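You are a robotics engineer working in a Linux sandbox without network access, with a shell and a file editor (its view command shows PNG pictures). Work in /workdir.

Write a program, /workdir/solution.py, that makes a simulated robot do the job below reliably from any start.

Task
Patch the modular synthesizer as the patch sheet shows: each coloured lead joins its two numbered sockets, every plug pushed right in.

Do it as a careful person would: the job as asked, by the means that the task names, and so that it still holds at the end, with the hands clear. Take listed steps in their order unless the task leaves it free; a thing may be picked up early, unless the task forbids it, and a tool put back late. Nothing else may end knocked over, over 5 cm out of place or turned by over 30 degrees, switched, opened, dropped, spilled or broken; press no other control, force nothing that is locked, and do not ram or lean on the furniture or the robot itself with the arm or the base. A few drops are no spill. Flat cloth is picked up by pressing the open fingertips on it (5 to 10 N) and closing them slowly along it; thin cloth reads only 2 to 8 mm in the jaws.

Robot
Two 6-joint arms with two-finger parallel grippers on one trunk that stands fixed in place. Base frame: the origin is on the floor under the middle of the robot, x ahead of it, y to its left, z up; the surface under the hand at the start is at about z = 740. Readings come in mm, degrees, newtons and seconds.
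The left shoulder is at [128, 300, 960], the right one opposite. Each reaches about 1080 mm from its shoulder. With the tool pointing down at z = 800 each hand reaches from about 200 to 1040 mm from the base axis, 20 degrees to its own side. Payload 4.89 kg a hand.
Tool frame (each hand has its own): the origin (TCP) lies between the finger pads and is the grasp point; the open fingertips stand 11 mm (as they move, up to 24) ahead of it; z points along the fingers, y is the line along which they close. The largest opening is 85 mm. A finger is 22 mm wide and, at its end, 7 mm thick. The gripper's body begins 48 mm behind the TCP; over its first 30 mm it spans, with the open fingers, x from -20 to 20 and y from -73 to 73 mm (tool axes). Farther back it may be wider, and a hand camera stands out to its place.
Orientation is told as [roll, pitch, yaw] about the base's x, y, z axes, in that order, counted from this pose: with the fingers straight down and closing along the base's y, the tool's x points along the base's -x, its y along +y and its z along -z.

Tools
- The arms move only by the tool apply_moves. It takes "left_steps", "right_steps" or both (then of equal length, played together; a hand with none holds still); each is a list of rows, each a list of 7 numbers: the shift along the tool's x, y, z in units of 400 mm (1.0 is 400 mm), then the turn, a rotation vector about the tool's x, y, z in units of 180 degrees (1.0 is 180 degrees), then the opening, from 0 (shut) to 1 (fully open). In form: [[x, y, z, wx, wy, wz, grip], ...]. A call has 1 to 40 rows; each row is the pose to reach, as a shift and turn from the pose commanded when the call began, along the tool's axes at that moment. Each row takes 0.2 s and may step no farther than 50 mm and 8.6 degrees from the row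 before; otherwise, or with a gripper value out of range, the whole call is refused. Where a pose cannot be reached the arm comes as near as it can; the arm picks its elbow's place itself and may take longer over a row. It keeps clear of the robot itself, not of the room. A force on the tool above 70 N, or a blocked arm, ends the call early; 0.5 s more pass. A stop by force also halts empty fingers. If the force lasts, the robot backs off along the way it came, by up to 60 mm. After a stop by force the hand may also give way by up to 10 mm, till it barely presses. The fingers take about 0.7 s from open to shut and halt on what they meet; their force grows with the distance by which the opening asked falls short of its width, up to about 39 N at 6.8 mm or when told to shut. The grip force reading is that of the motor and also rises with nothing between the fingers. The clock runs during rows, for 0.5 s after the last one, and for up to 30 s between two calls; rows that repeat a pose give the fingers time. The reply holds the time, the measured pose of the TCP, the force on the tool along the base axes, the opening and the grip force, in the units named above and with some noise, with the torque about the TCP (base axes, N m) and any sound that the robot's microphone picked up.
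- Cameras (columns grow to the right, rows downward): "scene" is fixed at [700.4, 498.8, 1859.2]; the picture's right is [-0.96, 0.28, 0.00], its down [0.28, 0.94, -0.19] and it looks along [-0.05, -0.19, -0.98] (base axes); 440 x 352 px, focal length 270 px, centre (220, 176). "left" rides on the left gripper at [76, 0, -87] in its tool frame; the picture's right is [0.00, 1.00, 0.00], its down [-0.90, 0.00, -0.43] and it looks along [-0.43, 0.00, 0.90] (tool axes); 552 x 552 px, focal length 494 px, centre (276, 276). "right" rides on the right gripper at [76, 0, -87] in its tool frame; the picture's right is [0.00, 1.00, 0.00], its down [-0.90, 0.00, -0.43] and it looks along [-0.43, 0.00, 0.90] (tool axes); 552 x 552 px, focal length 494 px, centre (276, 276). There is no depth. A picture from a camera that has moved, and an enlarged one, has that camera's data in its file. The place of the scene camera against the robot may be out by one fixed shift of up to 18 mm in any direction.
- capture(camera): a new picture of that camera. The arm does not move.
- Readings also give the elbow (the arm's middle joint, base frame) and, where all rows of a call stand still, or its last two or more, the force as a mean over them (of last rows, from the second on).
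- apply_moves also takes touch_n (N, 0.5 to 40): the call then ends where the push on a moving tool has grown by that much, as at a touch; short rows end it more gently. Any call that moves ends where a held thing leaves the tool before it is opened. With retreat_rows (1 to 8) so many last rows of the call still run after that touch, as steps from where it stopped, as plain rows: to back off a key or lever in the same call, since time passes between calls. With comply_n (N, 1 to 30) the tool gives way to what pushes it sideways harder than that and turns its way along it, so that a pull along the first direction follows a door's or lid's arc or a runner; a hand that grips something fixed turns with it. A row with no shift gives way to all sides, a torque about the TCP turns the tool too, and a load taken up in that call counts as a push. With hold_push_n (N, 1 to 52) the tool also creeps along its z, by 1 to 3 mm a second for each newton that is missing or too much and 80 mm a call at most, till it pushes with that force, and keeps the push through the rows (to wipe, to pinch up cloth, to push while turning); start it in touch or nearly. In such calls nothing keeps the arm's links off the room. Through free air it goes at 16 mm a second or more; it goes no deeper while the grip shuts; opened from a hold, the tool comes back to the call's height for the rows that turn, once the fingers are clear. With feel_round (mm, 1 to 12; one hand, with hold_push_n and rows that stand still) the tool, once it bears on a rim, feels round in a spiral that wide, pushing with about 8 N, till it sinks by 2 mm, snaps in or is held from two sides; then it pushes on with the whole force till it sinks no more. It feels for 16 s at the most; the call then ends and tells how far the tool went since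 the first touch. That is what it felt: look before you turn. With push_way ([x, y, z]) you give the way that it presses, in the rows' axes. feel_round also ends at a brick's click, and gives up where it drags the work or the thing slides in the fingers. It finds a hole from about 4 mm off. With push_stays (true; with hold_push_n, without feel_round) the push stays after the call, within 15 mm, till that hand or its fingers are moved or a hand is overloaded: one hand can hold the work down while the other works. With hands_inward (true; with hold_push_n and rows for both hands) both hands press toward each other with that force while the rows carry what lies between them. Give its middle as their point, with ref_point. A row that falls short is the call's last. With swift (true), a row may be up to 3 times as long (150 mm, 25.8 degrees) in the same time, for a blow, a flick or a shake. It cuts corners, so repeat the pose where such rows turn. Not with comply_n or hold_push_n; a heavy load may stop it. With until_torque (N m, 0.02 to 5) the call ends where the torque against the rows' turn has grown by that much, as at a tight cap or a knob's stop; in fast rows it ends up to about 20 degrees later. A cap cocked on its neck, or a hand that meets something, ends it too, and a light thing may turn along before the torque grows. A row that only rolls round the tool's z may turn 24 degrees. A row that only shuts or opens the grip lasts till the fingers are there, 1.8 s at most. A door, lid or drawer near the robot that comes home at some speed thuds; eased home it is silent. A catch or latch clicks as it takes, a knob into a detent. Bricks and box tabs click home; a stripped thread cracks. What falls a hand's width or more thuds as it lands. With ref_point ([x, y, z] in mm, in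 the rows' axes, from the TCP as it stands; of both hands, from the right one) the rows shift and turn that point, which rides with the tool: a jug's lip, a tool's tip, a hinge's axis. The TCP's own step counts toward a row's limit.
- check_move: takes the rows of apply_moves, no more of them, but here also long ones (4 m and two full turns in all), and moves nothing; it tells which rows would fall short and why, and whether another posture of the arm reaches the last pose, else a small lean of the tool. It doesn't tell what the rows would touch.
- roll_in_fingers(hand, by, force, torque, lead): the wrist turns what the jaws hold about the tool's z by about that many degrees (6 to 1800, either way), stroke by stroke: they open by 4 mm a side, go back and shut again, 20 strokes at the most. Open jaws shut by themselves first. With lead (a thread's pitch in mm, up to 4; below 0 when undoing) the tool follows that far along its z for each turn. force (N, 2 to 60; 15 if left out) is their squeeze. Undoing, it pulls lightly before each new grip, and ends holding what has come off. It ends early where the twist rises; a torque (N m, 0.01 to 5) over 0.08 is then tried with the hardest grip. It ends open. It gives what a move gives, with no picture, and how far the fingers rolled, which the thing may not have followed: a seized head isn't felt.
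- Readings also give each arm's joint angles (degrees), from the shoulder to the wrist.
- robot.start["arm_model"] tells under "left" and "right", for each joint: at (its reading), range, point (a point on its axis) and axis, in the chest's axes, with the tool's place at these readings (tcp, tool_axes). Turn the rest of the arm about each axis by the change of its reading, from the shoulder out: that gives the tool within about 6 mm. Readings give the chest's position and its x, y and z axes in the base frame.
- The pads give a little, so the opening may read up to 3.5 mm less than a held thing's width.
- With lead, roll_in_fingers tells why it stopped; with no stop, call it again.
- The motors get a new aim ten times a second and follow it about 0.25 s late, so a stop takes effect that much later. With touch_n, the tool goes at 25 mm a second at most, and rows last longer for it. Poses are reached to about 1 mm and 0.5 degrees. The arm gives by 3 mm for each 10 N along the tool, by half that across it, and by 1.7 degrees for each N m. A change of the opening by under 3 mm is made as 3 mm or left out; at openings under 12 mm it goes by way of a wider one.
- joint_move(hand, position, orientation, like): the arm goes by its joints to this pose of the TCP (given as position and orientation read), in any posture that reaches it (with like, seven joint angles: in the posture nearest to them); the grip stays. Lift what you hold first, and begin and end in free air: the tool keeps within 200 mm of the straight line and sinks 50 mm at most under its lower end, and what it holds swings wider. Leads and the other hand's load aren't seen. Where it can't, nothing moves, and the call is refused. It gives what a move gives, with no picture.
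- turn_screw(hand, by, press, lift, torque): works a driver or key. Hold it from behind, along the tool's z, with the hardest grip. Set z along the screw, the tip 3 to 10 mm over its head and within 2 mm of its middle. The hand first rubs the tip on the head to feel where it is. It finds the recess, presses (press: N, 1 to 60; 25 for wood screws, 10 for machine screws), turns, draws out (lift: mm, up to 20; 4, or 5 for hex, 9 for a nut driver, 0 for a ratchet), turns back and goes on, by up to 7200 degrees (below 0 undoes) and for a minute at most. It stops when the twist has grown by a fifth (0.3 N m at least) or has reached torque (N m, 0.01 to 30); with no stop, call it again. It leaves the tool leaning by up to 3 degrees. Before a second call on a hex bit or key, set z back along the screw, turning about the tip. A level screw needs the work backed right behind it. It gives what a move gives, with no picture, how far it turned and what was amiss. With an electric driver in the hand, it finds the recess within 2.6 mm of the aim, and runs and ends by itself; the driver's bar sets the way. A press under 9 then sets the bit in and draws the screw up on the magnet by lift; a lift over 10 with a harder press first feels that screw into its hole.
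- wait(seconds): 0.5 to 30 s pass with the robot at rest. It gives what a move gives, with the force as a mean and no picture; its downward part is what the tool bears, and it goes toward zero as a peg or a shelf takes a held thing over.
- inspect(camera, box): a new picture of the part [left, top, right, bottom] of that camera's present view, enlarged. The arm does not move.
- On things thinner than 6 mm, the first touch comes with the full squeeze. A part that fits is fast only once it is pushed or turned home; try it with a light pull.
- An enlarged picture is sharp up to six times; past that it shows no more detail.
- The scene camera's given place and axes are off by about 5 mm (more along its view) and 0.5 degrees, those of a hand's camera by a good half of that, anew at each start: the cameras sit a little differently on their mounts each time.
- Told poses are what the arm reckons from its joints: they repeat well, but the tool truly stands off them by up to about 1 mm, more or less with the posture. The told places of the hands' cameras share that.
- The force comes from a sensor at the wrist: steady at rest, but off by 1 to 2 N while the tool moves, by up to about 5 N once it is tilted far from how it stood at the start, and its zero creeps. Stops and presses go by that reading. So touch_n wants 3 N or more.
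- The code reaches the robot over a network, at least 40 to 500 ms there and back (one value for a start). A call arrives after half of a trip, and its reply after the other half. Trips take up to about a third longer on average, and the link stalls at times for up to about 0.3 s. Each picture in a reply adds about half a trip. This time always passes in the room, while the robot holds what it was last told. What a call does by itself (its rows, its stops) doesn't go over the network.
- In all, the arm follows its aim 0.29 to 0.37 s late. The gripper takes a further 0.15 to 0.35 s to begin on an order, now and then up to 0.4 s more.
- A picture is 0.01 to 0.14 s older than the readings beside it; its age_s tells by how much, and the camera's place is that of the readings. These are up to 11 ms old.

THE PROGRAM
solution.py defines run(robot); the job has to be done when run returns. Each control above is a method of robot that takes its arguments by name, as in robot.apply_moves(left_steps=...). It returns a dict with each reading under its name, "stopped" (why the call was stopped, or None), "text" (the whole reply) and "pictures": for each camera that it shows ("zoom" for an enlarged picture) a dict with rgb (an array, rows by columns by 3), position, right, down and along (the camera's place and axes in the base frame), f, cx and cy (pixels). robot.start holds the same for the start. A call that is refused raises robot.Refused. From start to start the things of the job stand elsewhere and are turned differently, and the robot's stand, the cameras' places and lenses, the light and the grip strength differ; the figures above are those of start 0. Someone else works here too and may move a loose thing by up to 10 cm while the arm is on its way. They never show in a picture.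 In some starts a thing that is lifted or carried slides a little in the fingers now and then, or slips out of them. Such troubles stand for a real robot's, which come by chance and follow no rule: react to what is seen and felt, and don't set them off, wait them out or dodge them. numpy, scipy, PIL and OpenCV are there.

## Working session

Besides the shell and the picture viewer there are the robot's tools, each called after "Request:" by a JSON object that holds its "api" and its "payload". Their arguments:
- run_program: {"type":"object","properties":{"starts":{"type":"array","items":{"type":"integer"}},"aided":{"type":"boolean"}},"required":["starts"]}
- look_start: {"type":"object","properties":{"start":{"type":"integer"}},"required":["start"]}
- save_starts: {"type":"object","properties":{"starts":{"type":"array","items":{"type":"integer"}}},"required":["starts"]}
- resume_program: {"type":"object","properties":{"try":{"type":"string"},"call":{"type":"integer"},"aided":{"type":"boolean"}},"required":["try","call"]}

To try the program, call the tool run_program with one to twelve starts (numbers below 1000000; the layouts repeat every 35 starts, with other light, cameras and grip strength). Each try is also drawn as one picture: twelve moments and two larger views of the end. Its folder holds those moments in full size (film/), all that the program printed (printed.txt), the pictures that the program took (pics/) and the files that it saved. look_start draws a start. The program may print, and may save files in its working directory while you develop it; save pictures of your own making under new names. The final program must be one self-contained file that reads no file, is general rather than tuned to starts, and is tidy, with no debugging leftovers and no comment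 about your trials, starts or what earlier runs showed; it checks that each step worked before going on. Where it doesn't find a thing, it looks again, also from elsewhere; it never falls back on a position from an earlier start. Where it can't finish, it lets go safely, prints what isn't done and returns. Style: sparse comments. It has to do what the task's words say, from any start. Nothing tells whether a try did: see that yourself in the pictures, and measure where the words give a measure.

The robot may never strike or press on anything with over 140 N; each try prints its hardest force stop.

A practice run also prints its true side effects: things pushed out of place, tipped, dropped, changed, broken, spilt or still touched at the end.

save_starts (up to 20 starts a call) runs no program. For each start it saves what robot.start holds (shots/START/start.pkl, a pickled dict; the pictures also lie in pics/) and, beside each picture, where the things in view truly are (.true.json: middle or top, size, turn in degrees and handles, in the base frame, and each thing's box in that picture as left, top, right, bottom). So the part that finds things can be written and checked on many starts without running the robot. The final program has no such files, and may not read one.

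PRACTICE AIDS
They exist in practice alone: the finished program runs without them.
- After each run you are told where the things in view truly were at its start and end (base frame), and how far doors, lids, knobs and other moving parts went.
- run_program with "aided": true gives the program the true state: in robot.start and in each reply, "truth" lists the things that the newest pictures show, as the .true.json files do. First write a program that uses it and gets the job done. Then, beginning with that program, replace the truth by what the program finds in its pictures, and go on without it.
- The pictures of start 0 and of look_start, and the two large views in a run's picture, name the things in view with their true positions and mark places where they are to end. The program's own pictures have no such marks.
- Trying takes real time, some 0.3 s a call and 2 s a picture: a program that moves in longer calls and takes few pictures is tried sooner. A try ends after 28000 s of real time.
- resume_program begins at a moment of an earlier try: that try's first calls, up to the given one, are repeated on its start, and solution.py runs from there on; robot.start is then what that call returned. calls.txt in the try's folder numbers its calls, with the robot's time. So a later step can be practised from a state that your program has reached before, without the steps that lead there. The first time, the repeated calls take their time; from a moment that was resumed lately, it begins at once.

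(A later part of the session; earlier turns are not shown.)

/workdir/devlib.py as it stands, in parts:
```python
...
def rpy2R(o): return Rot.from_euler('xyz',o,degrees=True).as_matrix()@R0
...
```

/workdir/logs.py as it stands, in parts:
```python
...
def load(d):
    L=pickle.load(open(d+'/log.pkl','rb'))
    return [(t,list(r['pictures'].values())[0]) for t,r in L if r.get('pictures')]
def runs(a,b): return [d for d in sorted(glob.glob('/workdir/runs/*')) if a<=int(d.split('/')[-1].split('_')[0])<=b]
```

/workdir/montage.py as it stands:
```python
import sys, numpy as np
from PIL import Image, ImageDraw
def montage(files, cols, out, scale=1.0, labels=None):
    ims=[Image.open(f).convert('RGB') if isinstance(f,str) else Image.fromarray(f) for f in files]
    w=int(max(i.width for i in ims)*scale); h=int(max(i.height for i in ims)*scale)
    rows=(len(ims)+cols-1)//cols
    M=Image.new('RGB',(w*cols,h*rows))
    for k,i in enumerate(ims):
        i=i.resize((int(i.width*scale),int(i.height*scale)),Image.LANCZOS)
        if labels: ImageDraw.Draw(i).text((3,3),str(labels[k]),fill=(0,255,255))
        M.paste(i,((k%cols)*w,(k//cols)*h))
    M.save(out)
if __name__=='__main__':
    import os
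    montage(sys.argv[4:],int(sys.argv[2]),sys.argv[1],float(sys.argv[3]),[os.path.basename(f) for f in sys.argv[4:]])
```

View /workdir/view/a.png

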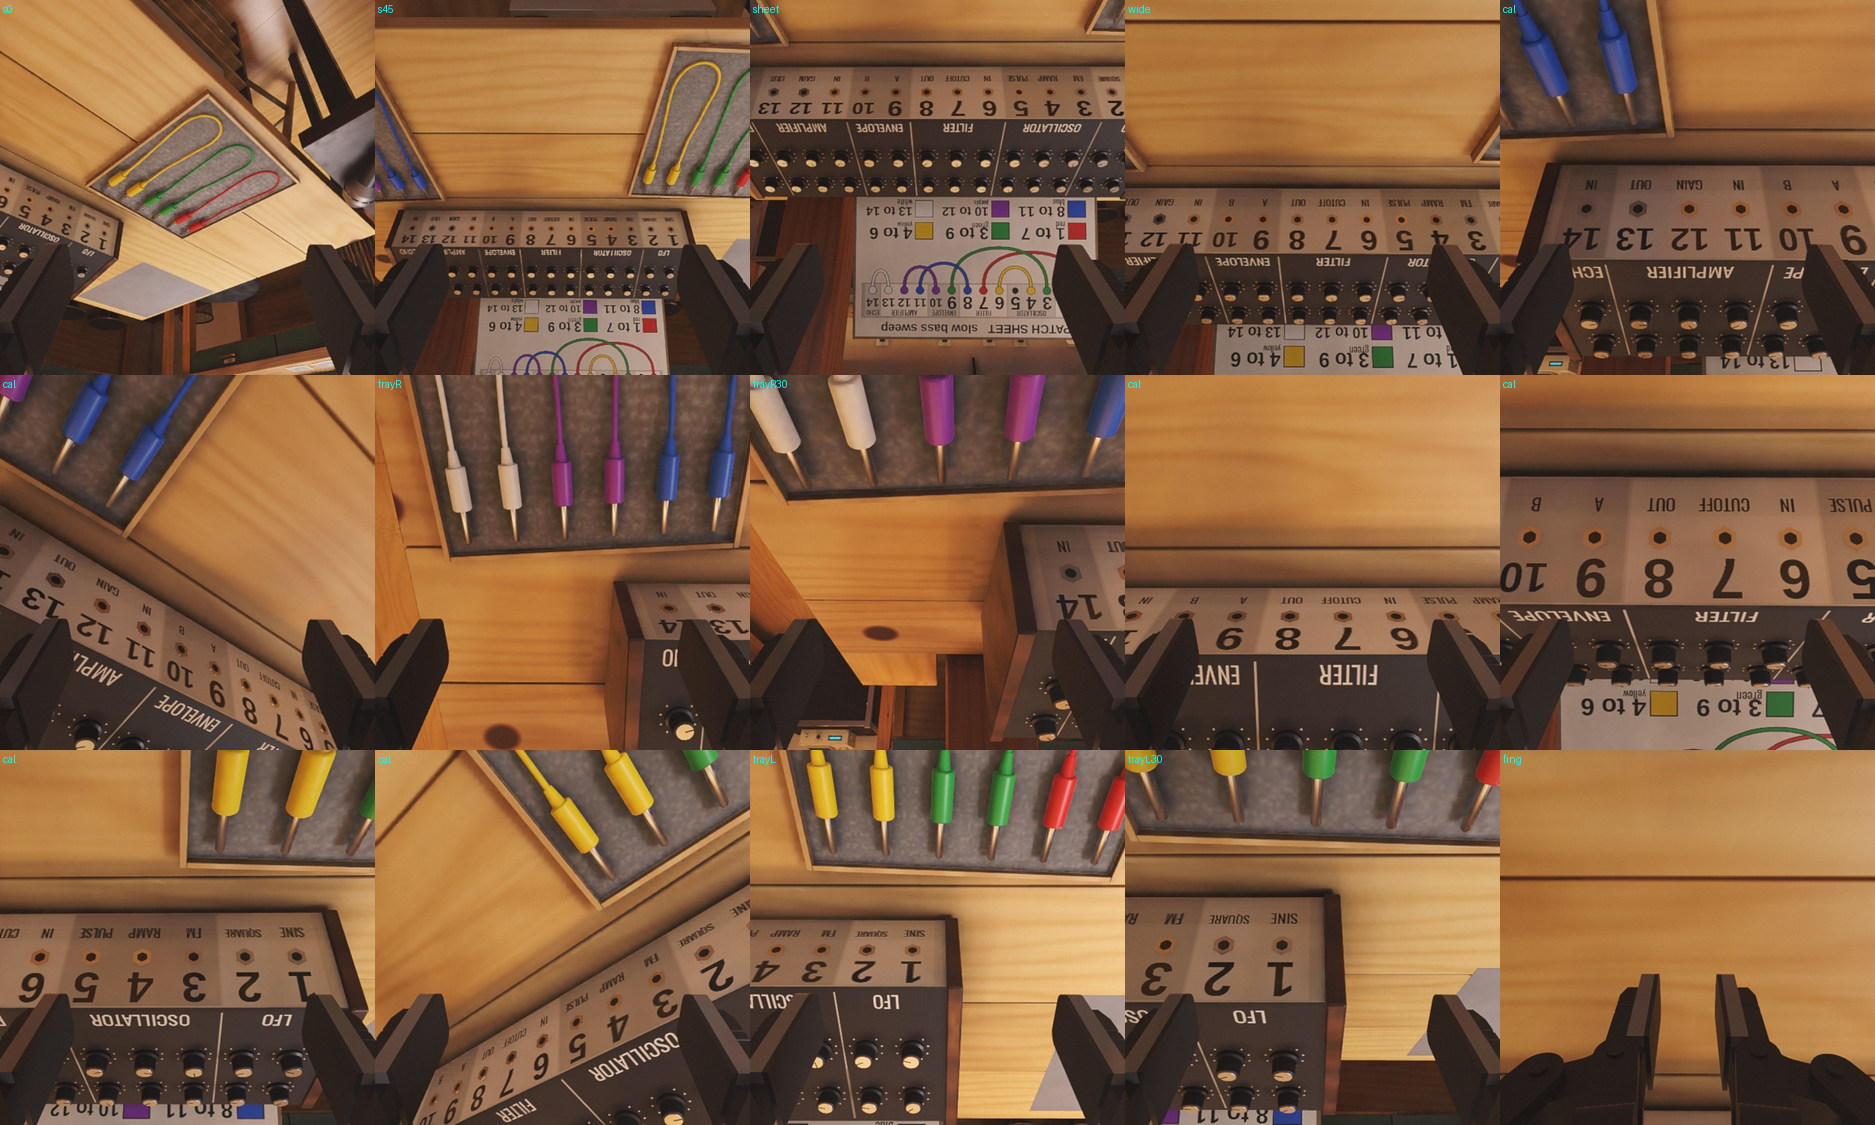

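View /workdir/view/b.png

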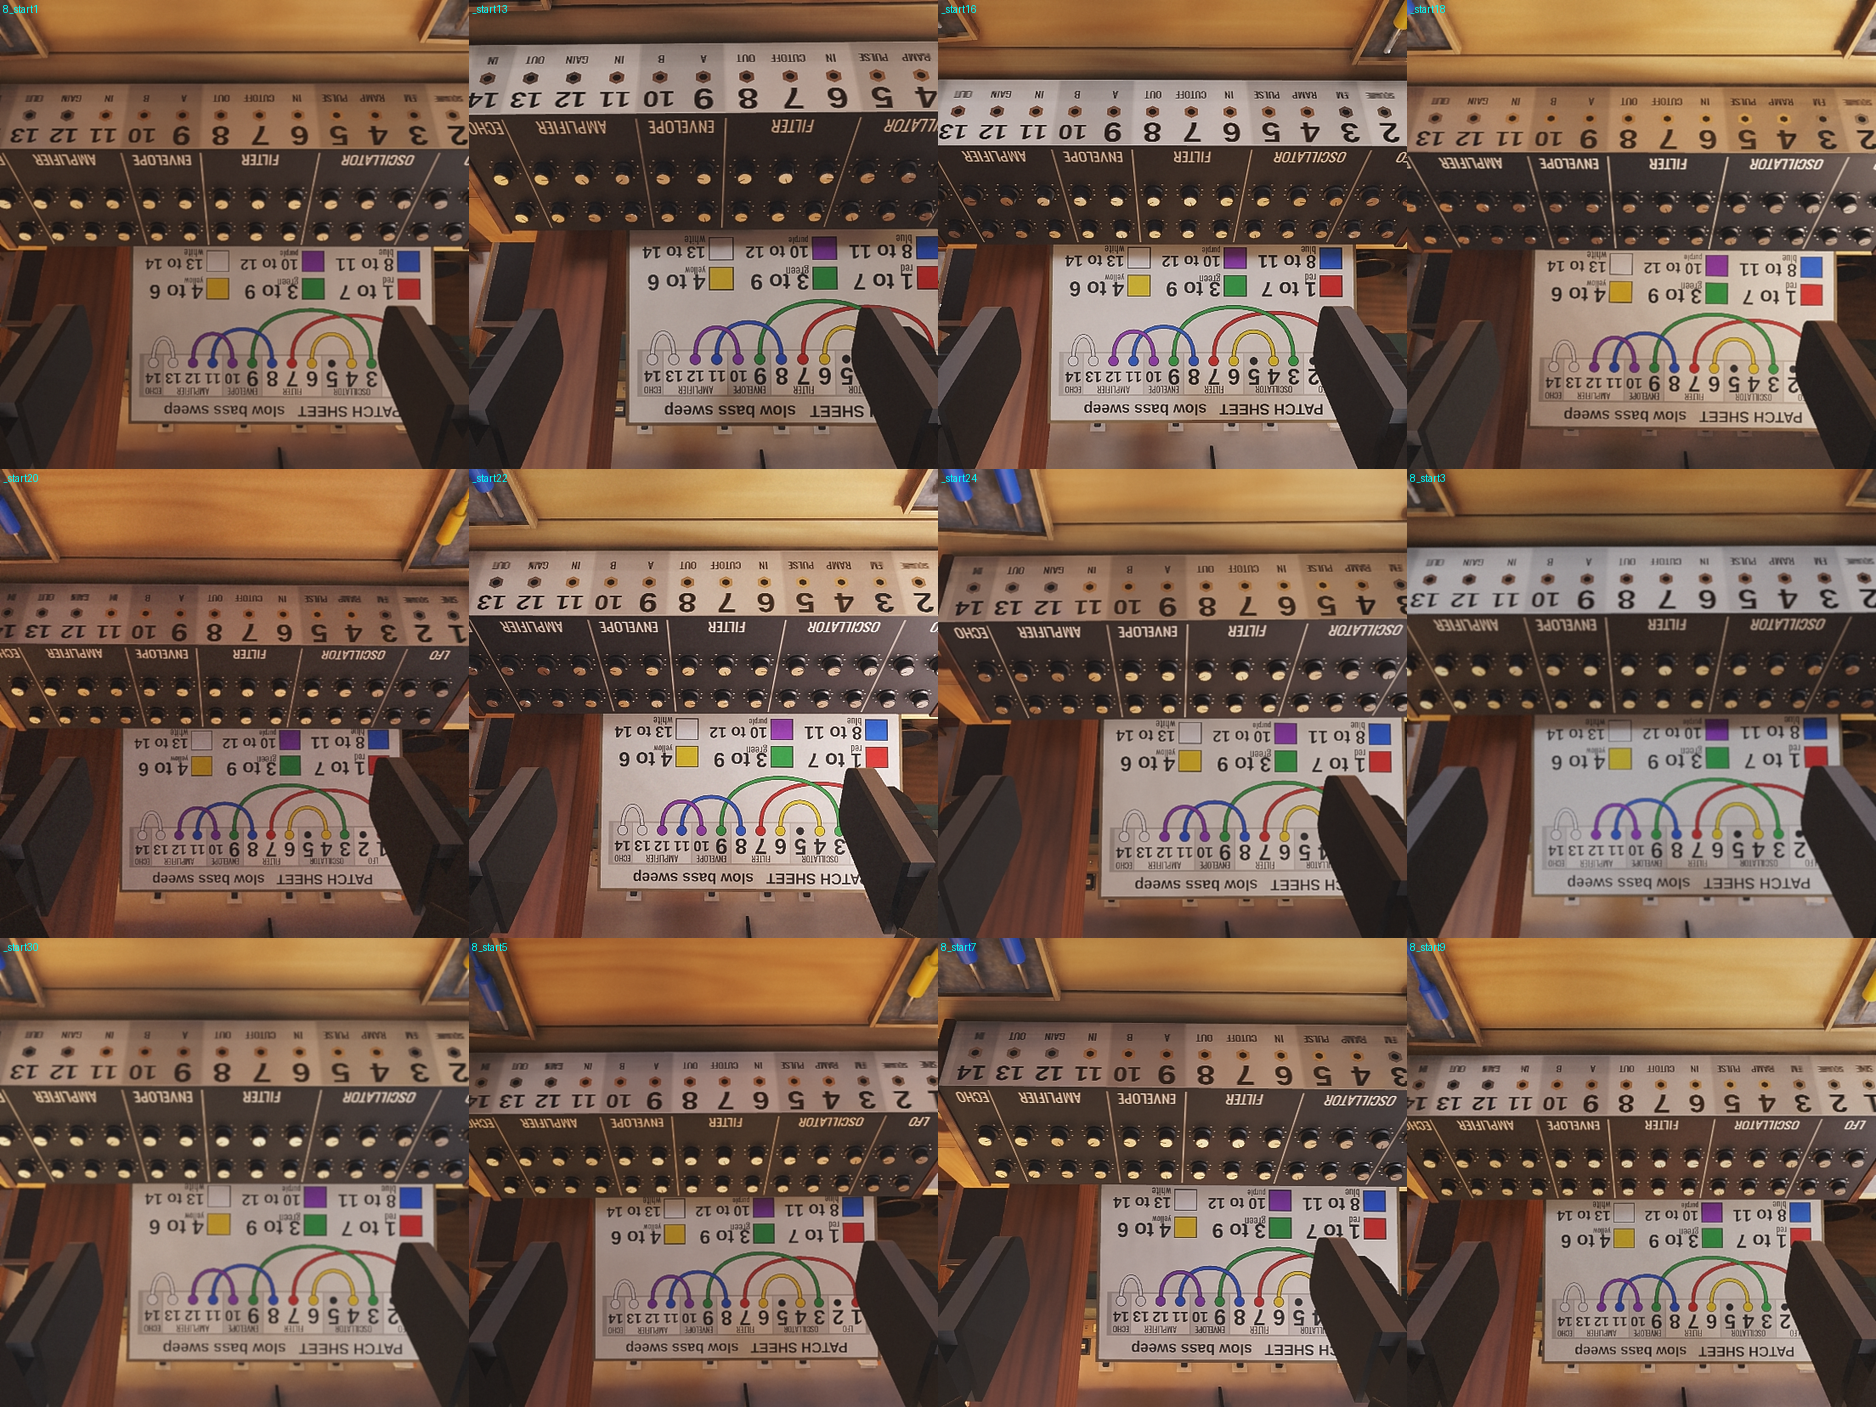

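```bash
cd /workdir; mkdir -p src; cat > src/00_head.py <<'E'
"""Patch a modular synthesizer as its patch sheet shows, with the left arm and its hand camera."""
import itertools

import cv2
import numpy as np
from scipy.optimize import least_squares
from scipy.spatial.transform import Rotation

UP = np.array([0.0, 0.0, 1.0])
TABLE_Z = 740.0

# The synthesizer (mm). Its frame has the origin on the panel, midway along the row of sockets.
SOCKETS = 14
PITCH = 38.0
SOCKET_HEIGHT = 48.0
CASE_HALF_WIDTH = 290.0
CASE_DEPTH = 150.0

# A plug (mm), measured along its axis from the middle of the barrel.
RADIUS = 7.5
BARREL = 17.0
TIP = 47.0
TAIL = -29.0


def unit(v):
    return v / np.linalg.norm(v, axis=-1, keepdims=True)


def direction(heading, pitch=0.0):
    h, p = np.radians(heading), np.radians(pitch)
    return np.stack([np.cos(h) * np.cos(p), np.sin(h) * np.cos(p), np.sin(p) + 0 * h], -1)


def heading_of(v):
    return float(np.degrees(np.arctan2(v[1], v[0])))


def wrap(angle):
    return (angle + 180.0) % 360.0 - 180.0


def turn(rotvec):
    return Rotation.from_rotvec(rotvec).as_matrix()


def rotvec_of(matrix):
    return Rotation.from_matrix(matrix).as_rotvec()


E
cat > src/10_view.py <<'E'
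class View:
    """A picture and its camera; mount is the camera's shift and turn from its told place."""

    def __init__(self, picture, mount=np.zeros(6)):
        self.picture = picture
        self.rgb = np.asarray(picture["rgb"])[..., :3]
        self.f = picture["f"]
        self.centre = np.array([picture["cx"], picture["cy"]], float)
        axes = np.array([picture["right"], picture["down"], picture["along"]], float).T
        self.position = np.asarray(picture["position"], float) + axes @ mount[:3]
        self.axes = axes @ turn(np.radians(mount[3:]))

    def logs(self, blur=0.7):
        return np.log(cv2.GaussianBlur(self.rgb.astype(np.float32), (0, 0), blur) + 12)

    def project(self, points):
        local = (points - self.position) @ self.axes
        return self.centre + self.f * local[..., :2] / np.maximum(local[..., 2:], 1.0)

    def rays(self, pixels):
        flat = (np.asarray(pixels, float) - self.centre) / self.f
        return unit(np.concatenate([flat, np.ones_like(flat[..., :1])], -1) @ self.axes.T)

    def hit(self, pixels, point, normal=UP):
        rays = self.rays(pixels)
        return self.position + rays * ((point - self.position) @ normal / (rays @ normal))[..., None]

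    def sees(self, points, margin=0):
        pixels = self.project(points)
        return ((pixels > margin) & (pixels < np.array(self.rgb.shape[1::-1]) - margin)).all(-1)


def sample(image, pixels):
    """The image's values at these pixels, NaN outside of it."""
    grid = (pixels - 0.5).astype(np.float32)
    grid = grid.reshape(-1, pixels.shape[-2], 2)
    values = cv2.remap(image, grid, None, cv2.INTER_LINEAR, borderMode=cv2.BORDER_CONSTANT,
                       borderValue=(np.nan,) * 4)
    return values.reshape(pixels.shape[:-1] + image.shape[2:])


def circle(radius, count=12):
    angles = np.arange(count) * 2 * np.pi / count
    return radius * np.stack([np.cos(angles), np.sin(angles)], -1)


def peaks(score, size, least):
    """Rows and columns of the local maxima, the highest first."""
    rows, columns = np.nonzero((score >= cv2.dilate(score, np.ones((size, size)))) & (score > least))
    order = np.argsort(-score[rows, columns])
    return rows[order], columns[order]


E
cat > src/20_panel.py <<'E'
class Panel:
    """The front of the synthesizer; inward is the way that a plug goes in."""

    def __init__(self, origin, heading):
        self.origin = np.array(origin, float)
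        self.heading = float(heading)
        self.inward = direction(heading)
        self.right = np.cross(self.inward, UP)

    def at(self, right=0.0, inward=0.0, up=0.0):
        right, inward, up = (np.asarray(v, float)[..., None] for v in (right, inward, up))
        return self.origin + right * self.right + inward * self.inward + up * UP

    def local(self, points):
        return (points - self.origin) @ np.array([self.right, self.inward, UP]).T

    @staticmethod
    def offset(number):
        return (np.asarray(number) - (SOCKETS + 1) / 2) * PITCH

    def socket(self, number):
        return self.at(self.offset(number))


def hole_contrast(view, grey, centres, right):
    """How much darker a socket-sized disc is than all of the ring round it."""
    def values(offsets):
        points = centres[..., None, :] + offsets[:, :1] * right[..., None, :] + offsets[:, 1:] * UP
        return sample(grey, view.project(points))
    contrast = np.sort(values(circle(8.6, 16)), -1)[..., 1] - values(circle(1.7, 6)).max(-1)
    return np.where(view.sees(centres, 9 * view.f / np.linalg.norm(centres - view.position, axis=-1)),
                    np.nan_to_num(contrast), 0.0)


def find_row(view, height):
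    """The longest row of sockets in view: its first socket, its way and the steps of those seen."""
    grey = view.logs().mean(2)
    dark = np.max([cv2.GaussianBlur(grey, (0, 0), 2.5 * s) - cv2.GaussianBlur(grey, (0, 0), s)
                   for s in (1.2, 2.2, 4.0)], 0)
    rows, columns = peaks(dark, 5, 0.05)
    pixels = np.stack([columns, rows], -1)[:3000] + 0.5
    pixels = pixels[view.rays(pixels)[:, 2] < -0.25]
    if len(pixels) < 4:
        return None
    points = view.hit(pixels, height * UP)
    points = points[hole_contrast(view, grey, points, unit(np.cross(points - view.position, UP))) > 0.25]
    best = None
    for a, b in itertools.combinations(points[:150], 2):
        span = np.linalg.norm(b - a)
        count = round(span / PITCH)
        if not 2 <= count < SOCKETS or abs(span / count - PITCH) > 0.04 * PITCH:
            continue
        step = (b - a) / count
        steps = np.round((points - a) @ step / (step @ step))
        near = np.linalg.norm(a + steps[:, None] * step - points, axis=1) < 4.0
        near &= (steps >= 0) & (steps <= count)
        seen = np.unique(steps[near])
        if len(seen) > 0.6 * count and (best is None or len(seen) > len(best[2])):
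            best = a, b, seen
    if best is None or len(best[2]) < 5:
        return None
    a, b, seen = best
    if np.cross(UP, b - a) @ (a - view.position) < 0:
        a, b, seen = b, a, seen[-1] - seen[::-1]
    return Panel((a + b) / 2, heading_of(np.cross(UP, b - a))), int(seen[-1]) + 1


def find_holes(view, panel, numbers, reach=5.0):
    """Pixels of the free sockets that show within reach of where they should."""
    grey = view.logs().mean(2)
    found = {}
    for number in numbers:
        steps = np.arange(-reach, reach + 0.1, 0.5)
        places = panel.at(panel.offset(number) + steps[None, :], 0, steps[:, None]).reshape(-1, 3)
        contrast = hole_contrast(view, grey, places, panel.right)
        if contrast.max() < 0.3:
            continue
        centre = places[contrast > 0.8 * contrast.max()].mean(0)
        ring = circle(1.0, 24) @ np.array([panel.right, UP])
        radii = np.arange(1.0, 6.0, 0.1)
        for _ in range(3):
            profile = np.exp(sample(grey, view.project(centre + ring[:, None] * radii[:, None])))
            inside, outside = np.median(profile[:, :8]), profile[:, 36:42].mean(1)
            lit = profile > (inside + outside[:, None]) / 2
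            edge = radii[lit.argmax(1)]
            good = lit.any(1) & (outside > 1.15 * inside) & (np.abs(edge - np.median(edge)) < 1.5)
            if good.sum() < 16:
                break
            rim = np.c_[ring @ panel.right, ring[:, 2], np.ones(len(ring))][good]
            fit = np.linalg.lstsq(rim, edge[good], rcond=None)[0]
            centre = centre + fit[0] * panel.right + fit[1] * UP
        else:
            if 2.3 < fit[2] < 4.8 and np.std(rim @ fit - edge[good]) < 0.45:
                found[number] = view.project(centre)
    return found


def calibrate(pictures, panel):
    """The camera's mount and the panel's place that agree best with the sockets in all pictures."""
    def unpack(x):
        return x[:6], Panel(x[6:9], x[9])

    def residuals(x):
        mount, placed = unpack(x)
        errors = [mount / [3, 3, 3, 0.3, 0.3, 0.3]]
        for picture, holes, sway in zip(pictures, sightings, x[10:].reshape(-1, 3)):
            errors.append(sway / 0.4)
            if holes:
                view = View(picture, mount)
                seen = np.array(list(holes.values()))
                errors.append((view.project(placed.socket(list(holes)) + sway) - seen).ravel() / 0.4)
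        return np.concatenate(errors)

    x = np.r_[np.zeros(6), panel.origin, panel.heading, np.zeros(3 * len(pictures))]
    for reach in (9.0, 6.0, 4.0):
        mount, panel = unpack(x)
        sightings = [find_holes(View(p, mount), panel, range(1, SOCKETS + 1), reach) for p in pictures]
        x = least_squares(residuals, x, loss="soft_l1", x_scale="jac").x
    return *unpack(x), sightings, residuals(x), x


E
cat > build.sh <<'E'
#!/bin/bash
cd /workdir; cat src/[0-9]*.py > core.py
E
chmod +x build.sh; ./build.sh; cat > t_row.py <<'E'
from core import *; from logs import *; import time
np.set_printoptions(precision=2,suppress=True,linewidth=200)
out={}
for d in runs(8,8):
    P=load(d); t=time.time()
    rows=[find_row(View(p),788) for t_,p in P[:4]]
    print(d[-8:],[None if r is None else (r[0].origin[:2].round(),round(r[0].heading,1),r[1]) for r in rows],round(time.time()-t,1))
    full=[r for r in rows if r and r[1]==14]
    if not full: continue
    t=time.time()
    m,panel,s,res,x=calibrate([p for t_,p in P[1:14]],full[0][0])
    print('   ',m,panel.origin,round(panel.heading,2),[len(h) for h in s],res.std().round(2),x[10:].std().round(2),round(time.time()-t,1))
    out[d]=(m,panel.origin,panel.heading)
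pickle.dump(out,open('cal8.pkl','wb'))
E
python3 t_row.py
```

```text
Traceback (most recent call last):
  File "/workdir/t_row.py", line 6, in <module>
    rows=[find_row(View(p),788) for t_,p in P[:4]]
          ~~~~~~~~^^^^^^^^^^^^^
  File "/workdir/core.py", line 149, in find_row
    points = points[hole_contrast(view, grey, points, unit(np.cross(points - view.position, UP))) > 0.25]
                    ~~~~~~~~~~~~~^^^^^^^^^^^^^^^^^^^^^^^^^^^^^^^^^^^^^^^^^^^^^^^^^^^^^^^^^^^^^^^^
  File "/workdir/core.py", line 134, in hole_contrast
    return np.where(view.sees(centres, 9 * view.f / np.linalg.norm(centres - view.position, axis=-1)),
                    ~~~~~~~~~^^^^^^^^^^^^^^^^^^^^^^^^^^^^^^^^^^^^^^^^^^^^^^^^^^^^^^^^^^^^^^^^^^^^^^^^
  File "/workdir/core.py", line 80, in sees
    return ((pixels > margin) & (pixels < np.array(self.rgb.shape[1::-1]) - margin)).all(-1)
             ^^^^^^^^^^^^^^^
ValueError: operands could not be broadcast together with shapes (602,2) (602,) 
```

```bash
cd /workdir; python3 - <<'E'
s=open('src/20_panel.py').read()
a=s.index("    contrast = np.sort(values(circle(8.6"); b=s.index("def find_row")
s=s[:a]+"""    ring = values(circle(8.6, 16))
    return np.nan_to_num(np.sort(ring, -1)[..., 1] - values(circle(1.7, 6)).max(-1) + 0 * ring.sum(-1))


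"""+s[b:]
open('src/20_panel.py','w').write(s)
E
./build.sh; python3 t_row.py
```

```text
8_start1 [(array([885., 352.]), -45.2, 6), (array([781., 243.]), -45.3, 14), (array([780., 241.]), -45.0, 12), (array([780., 242.]), -45.3, 10)] 0.1
    [ 0.41 -1.   -1.43  0.06 -0.3  -0.06] [777.74 240.57 786.8 ] -45.01 [14, 12, 10, 6, 9, 2, 1, 5, 6, 6, 9, 4, 3] 0.14 0.07 1.2
_start13 [(array([889., 423.]), -44.7, 6), (array([781., 314.]), -44.6, 12), (array([739., 272.]), -44.4, 11), (array([739., 273.]), -44.5, 9)] 0.1
_start16 [(array([887., 344.]), -45.1, 6), (array([764., 222.]), -44.7, 11), (array([775., 237.]), -44.9, 12), (array([776., 237.]), -44.7, 10)] 0.1
_start18 [(array([856., 309.]), -44.9, 9), (array([788., 238.]), -44.9, 14), (array([784., 238.]), -44.8, 12), (array([787., 235.]), -45.1, 10)] 0.1
    [-1.08 -3.78  2.65  0.19 -0.24  0.06] [777.57 240.64 787.48] -45.0 [14, 12, 10, 6, 9, 2, 1, 6, 6, 6, 9, 4, 3] 0.18 0.07 1.2
_start20 [(array([855., 256.]), -45.4, 10), (array([773., 181.]), -45.2, 12), (array([819., 220.]), -45.5, 13), None] 0.1
_start22 [(array([817., 282.]), -44.9, 11), (array([750., 215.]), -45.2, 12), (array([778., 241.]), -45.1, 12), (array([776., 243.]), -45.1, 10)] 0.1
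_start24 [(array([892., 355.]), -45.0, 8), (array([813., 276.]), -45.0, 14), (array([771., 236.]), -44.8, 11), (array([786., 249.]), -45.0, 10)] 0.1
    [ 1.15 -0.6   2.93 -0.03 -0.07  0.09] [812.96 275.88 787.09] -45.04 [14, 11, 11, 5, 8, 1, 0, 7, 5, 7, 9, 5, 4] 0.15 0.09 0.9
8_start3 [(array([885., 345.]), -44.8, 6), (array([778., 239.]), -44.5, 14), (array([772., 245.]), -44.8, 12), (array([774., 243.]), -44.7, 10)] 0.1
    [-0.83  3.2   9.27  0.29  0.06  0.16] [777.24 240.29 786.74] -45.02 [14, 12, 10, 6, 9, 2, 1, 4, 5, 6, 9, 4, 3] 0.29 0.08 1.1
_start30 [(array([883., 351.]), -44.7, 6), (array([764., 231.]), -44.8, 13), (array([779., 243.]), -44.8, 12), (array([778., 243.]), -44.7, 10)] 0.1
8_start5 [(array([889., 289.]), -44.4, 8), (array([809., 209.]), -44.3, 14), (array([798., 194.]), -44.6, 13), (array([810., 210.]), -44.5, 12)] 0.1
    [-2.41 -0.58 -0.52 -0.21  0.09  0.26] [812.59 205.53 786.94] -45.01 [14, 13, 12, 7, 8, 1, 2, 4, 6, 7, 8, 4, 4] 0.16 0.09 1.1
8_start7 [(array([876., 345.]), -45.2, 9), (array([809., 278.]), -45.1, 14), (array([785., 250.]), -45.1, 12), (array([770., 239.]), -45.2, 11)] 0.1
    [ 0.64 -0.13 -3.57 -0.18 -0.01 -0.15] [812.96 275.94 786.88] -45.0 [14, 12, 11, 5, 8, 1, 0, 6, 5, 7, 9, 5, 4] 0.18 0.11 1.1
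8_start9 [(array([917., 315.]), -45.1, 6), (array([798., 194.]), -44.5, 13), (array([797., 192.]), -44.6, 13), (array([810., 207.]), -44.6, 12)] 0.1
```

```bash
cd /workdir; sed -i 's|mount / \[3, 3, 3, 0.3, 0.3, 0.3\]|mount / [3, 3, 6, 0.4, 0.4, 0.4]|; s/^SOCKET_HEIGHT = 48.0/SOCKET_HEIGHT = 47.0/' src/*.py; ./build.sh; cat > t_cal.py <<'E'
from core import *; from logs import *; import time
from montage import montage
import devlib
np.set_printoptions(precision=2,suppress=True,linewidth=200)
out={}; ims=[]
for d in runs(8,8):
    P=load(d); L=pickle.load(open(d+'/log.pkl','rb'))
    best=None
    for o in [(777.5,240.5),(813,276),(812.7,205.5),(777.5,311),(742,276),(848,240)]:
        pn=Panel([*o,787],-45); n=sum(len(find_holes(View(p),pn,range(1,15),8)) for t,p in P[1:5])
        if best is None or n>best[0]: best=(n,pn)
    m,panel,s,res,x=calibrate([p for t_,p in P[1:14]],best[1])
    m2,panel2,*_=calibrate([P[i][1] for i in (3,4,5,8,9,10,11)],best[1])
    print(d[-8:],m,panel.origin,round(panel.heading,2),m2-m,panel2.origin-panel.origin)
    out[d]=(m,panel.origin,panel.heading)
    r=L[-2][1]; p=np.array(r['left_position']); R=devlib.rpy2R(r['left_orientation'])
    v=View(P[-1][1],m); print('      cam in tool',R.T@(v.position-p))
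    y,z=np.meshgrid(np.arange(-25,25,.125),np.arange(30,-20,-.125))
    im=sample(v.rgb.astype(np.float32),v.project(p+np.stack([11+0*y,y,z],-1)@R.T)); im=np.nan_to_num(im).astype(np.uint8).copy()
    for yy in (-11.2,11.2): cv2.line(im,(int((yy+25)*8),0),(int((yy+25)*8),400),(0,255,255))
    cv2.line(im,(0,int(6.5*8)),(400,int(6.5*8)),(0,255,255)); ims.append(im)
pickle.dump(out,open('cal8.pkl','wb')); montage(ims,4,'view/a.png',0.8)
E
python3 t_cal.py
```

```text
8_start1 [ 0.42 -0.98 -1.46  0.06 -0.3  -0.06] [777.73 240.58 786.82] -45.01 [-0.04 -0.03 -0.02 -0.01  0.   -0.  ] [-0.03  0.01  0.02]
      cam in tool [ 77.75   0.57 -86.56]
_start13 [-0.55 -1.24 -0.47  0.03 -0.18  0.29] [777.81 312.72 786.74] -44.88 [-0.15 -0.09  0.02 -0.02  0.02 -0.01] [-0.02 -0.03 -0.02]
      cam in tool [ 77.55  -0.13 -85.36]
_start16 [ 0.95 -0.85  1.48  0.08  0.23  0.12] [777.53 240.23 786.59] -45.01 [-0.06 -0.06  0.05 -0.02  0.01 -0.  ] [ 0.03 -0.08 -0.01]
      cam in tool [ 76.14   0.9  -84.2 ]
_start18 [-1.06 -3.8   2.69  0.19 -0.24  0.06] [777.58 240.64 787.44] -45.0 [ 0.04 -0.11  0.17 -0.01 -0.   -0.  ] [ 0.06 -0.06 -0.17]
      cam in tool [ 78.83  -0.68 -81.61]
_start20 [ 0.06  5.85 -5.89  0.16  0.45 -0.14] [812.86 205.27 787.18] -45.06 [ 0.29 -0.09 -0.02  0.01 -0.05  0.  ] [ 0.03  0.14 -0.15]
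      cam in tool [ 75.95   0.28 -92.41]
_start22 [ 2.34  0.25 -3.09 -0.02 -0.27 -0.08] [777.78 240.59 787.08] -45.03 [-0.03 -0.02  0.05 -0.01  0.   -0.01] [ 0.03 -0.04  0.01]
      cam in tool [ 77.33   2.48 -88.56]
_start24 [ 1.17 -0.62  2.96 -0.04 -0.08  0.09] [812.98 275.87 787.06] -45.04 [-0.05 -0.06  0.12 -0.01  0.   -0.01] [-0.01 -0.03 -0.13]
      cam in tool [ 75.51   1.15 -82.79]
8_start3 [-0.84  3.2   9.31  0.29  0.06  0.16] [777.24 240.28 786.71] -45.02 [-0.01 -0.08  0.04 -0.03  0.    0.01] [0.03 0.03 0.01]
      cam in tool [ 69.24  -0.77 -78.37]
_start30 [-3.59 -0.54 -0.46 -0.03  0.14  0.08] [777.69 240.93 786.61] -45.02 [-0.02 -0.06  0.1  -0.02  0.   -0.  ] [-0.01 -0.04 -0.09]
      cam in tool [ 76.83  -3.54 -85.62]
8_start5 [-2.42 -0.58 -0.53 -0.22  0.09  0.26] [812.59 205.53 786.96] -45.01 [ 0.04  0.05 -0.    0.02 -0.01 -0.  ] [-0.01  0.02 -0.05]
      cam in tool [ 76.77  -2.35 -86.34]
8_start7 [ 0.64 -0.12 -3.61 -0.18 -0.01 -0.15] [812.95 275.94 786.93] -45.0 [-0.08  0.14 -0.02  0.03  0.01  0.  ] [-0.02  0.01  0.01]
      cam in tool [ 77.8    0.55 -88.88]
8_start9 [ 0.05 -0.6  -1.61 -0.07 -0.06  0.19] [812.1  205.03 786.36] -45.01 [ 0.27  0.05 -0.16 -0.02 -0.03  0.02] [0.03 0.08 0.16]
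      cam in tool [ 77.45   0.2  -86.93]
```

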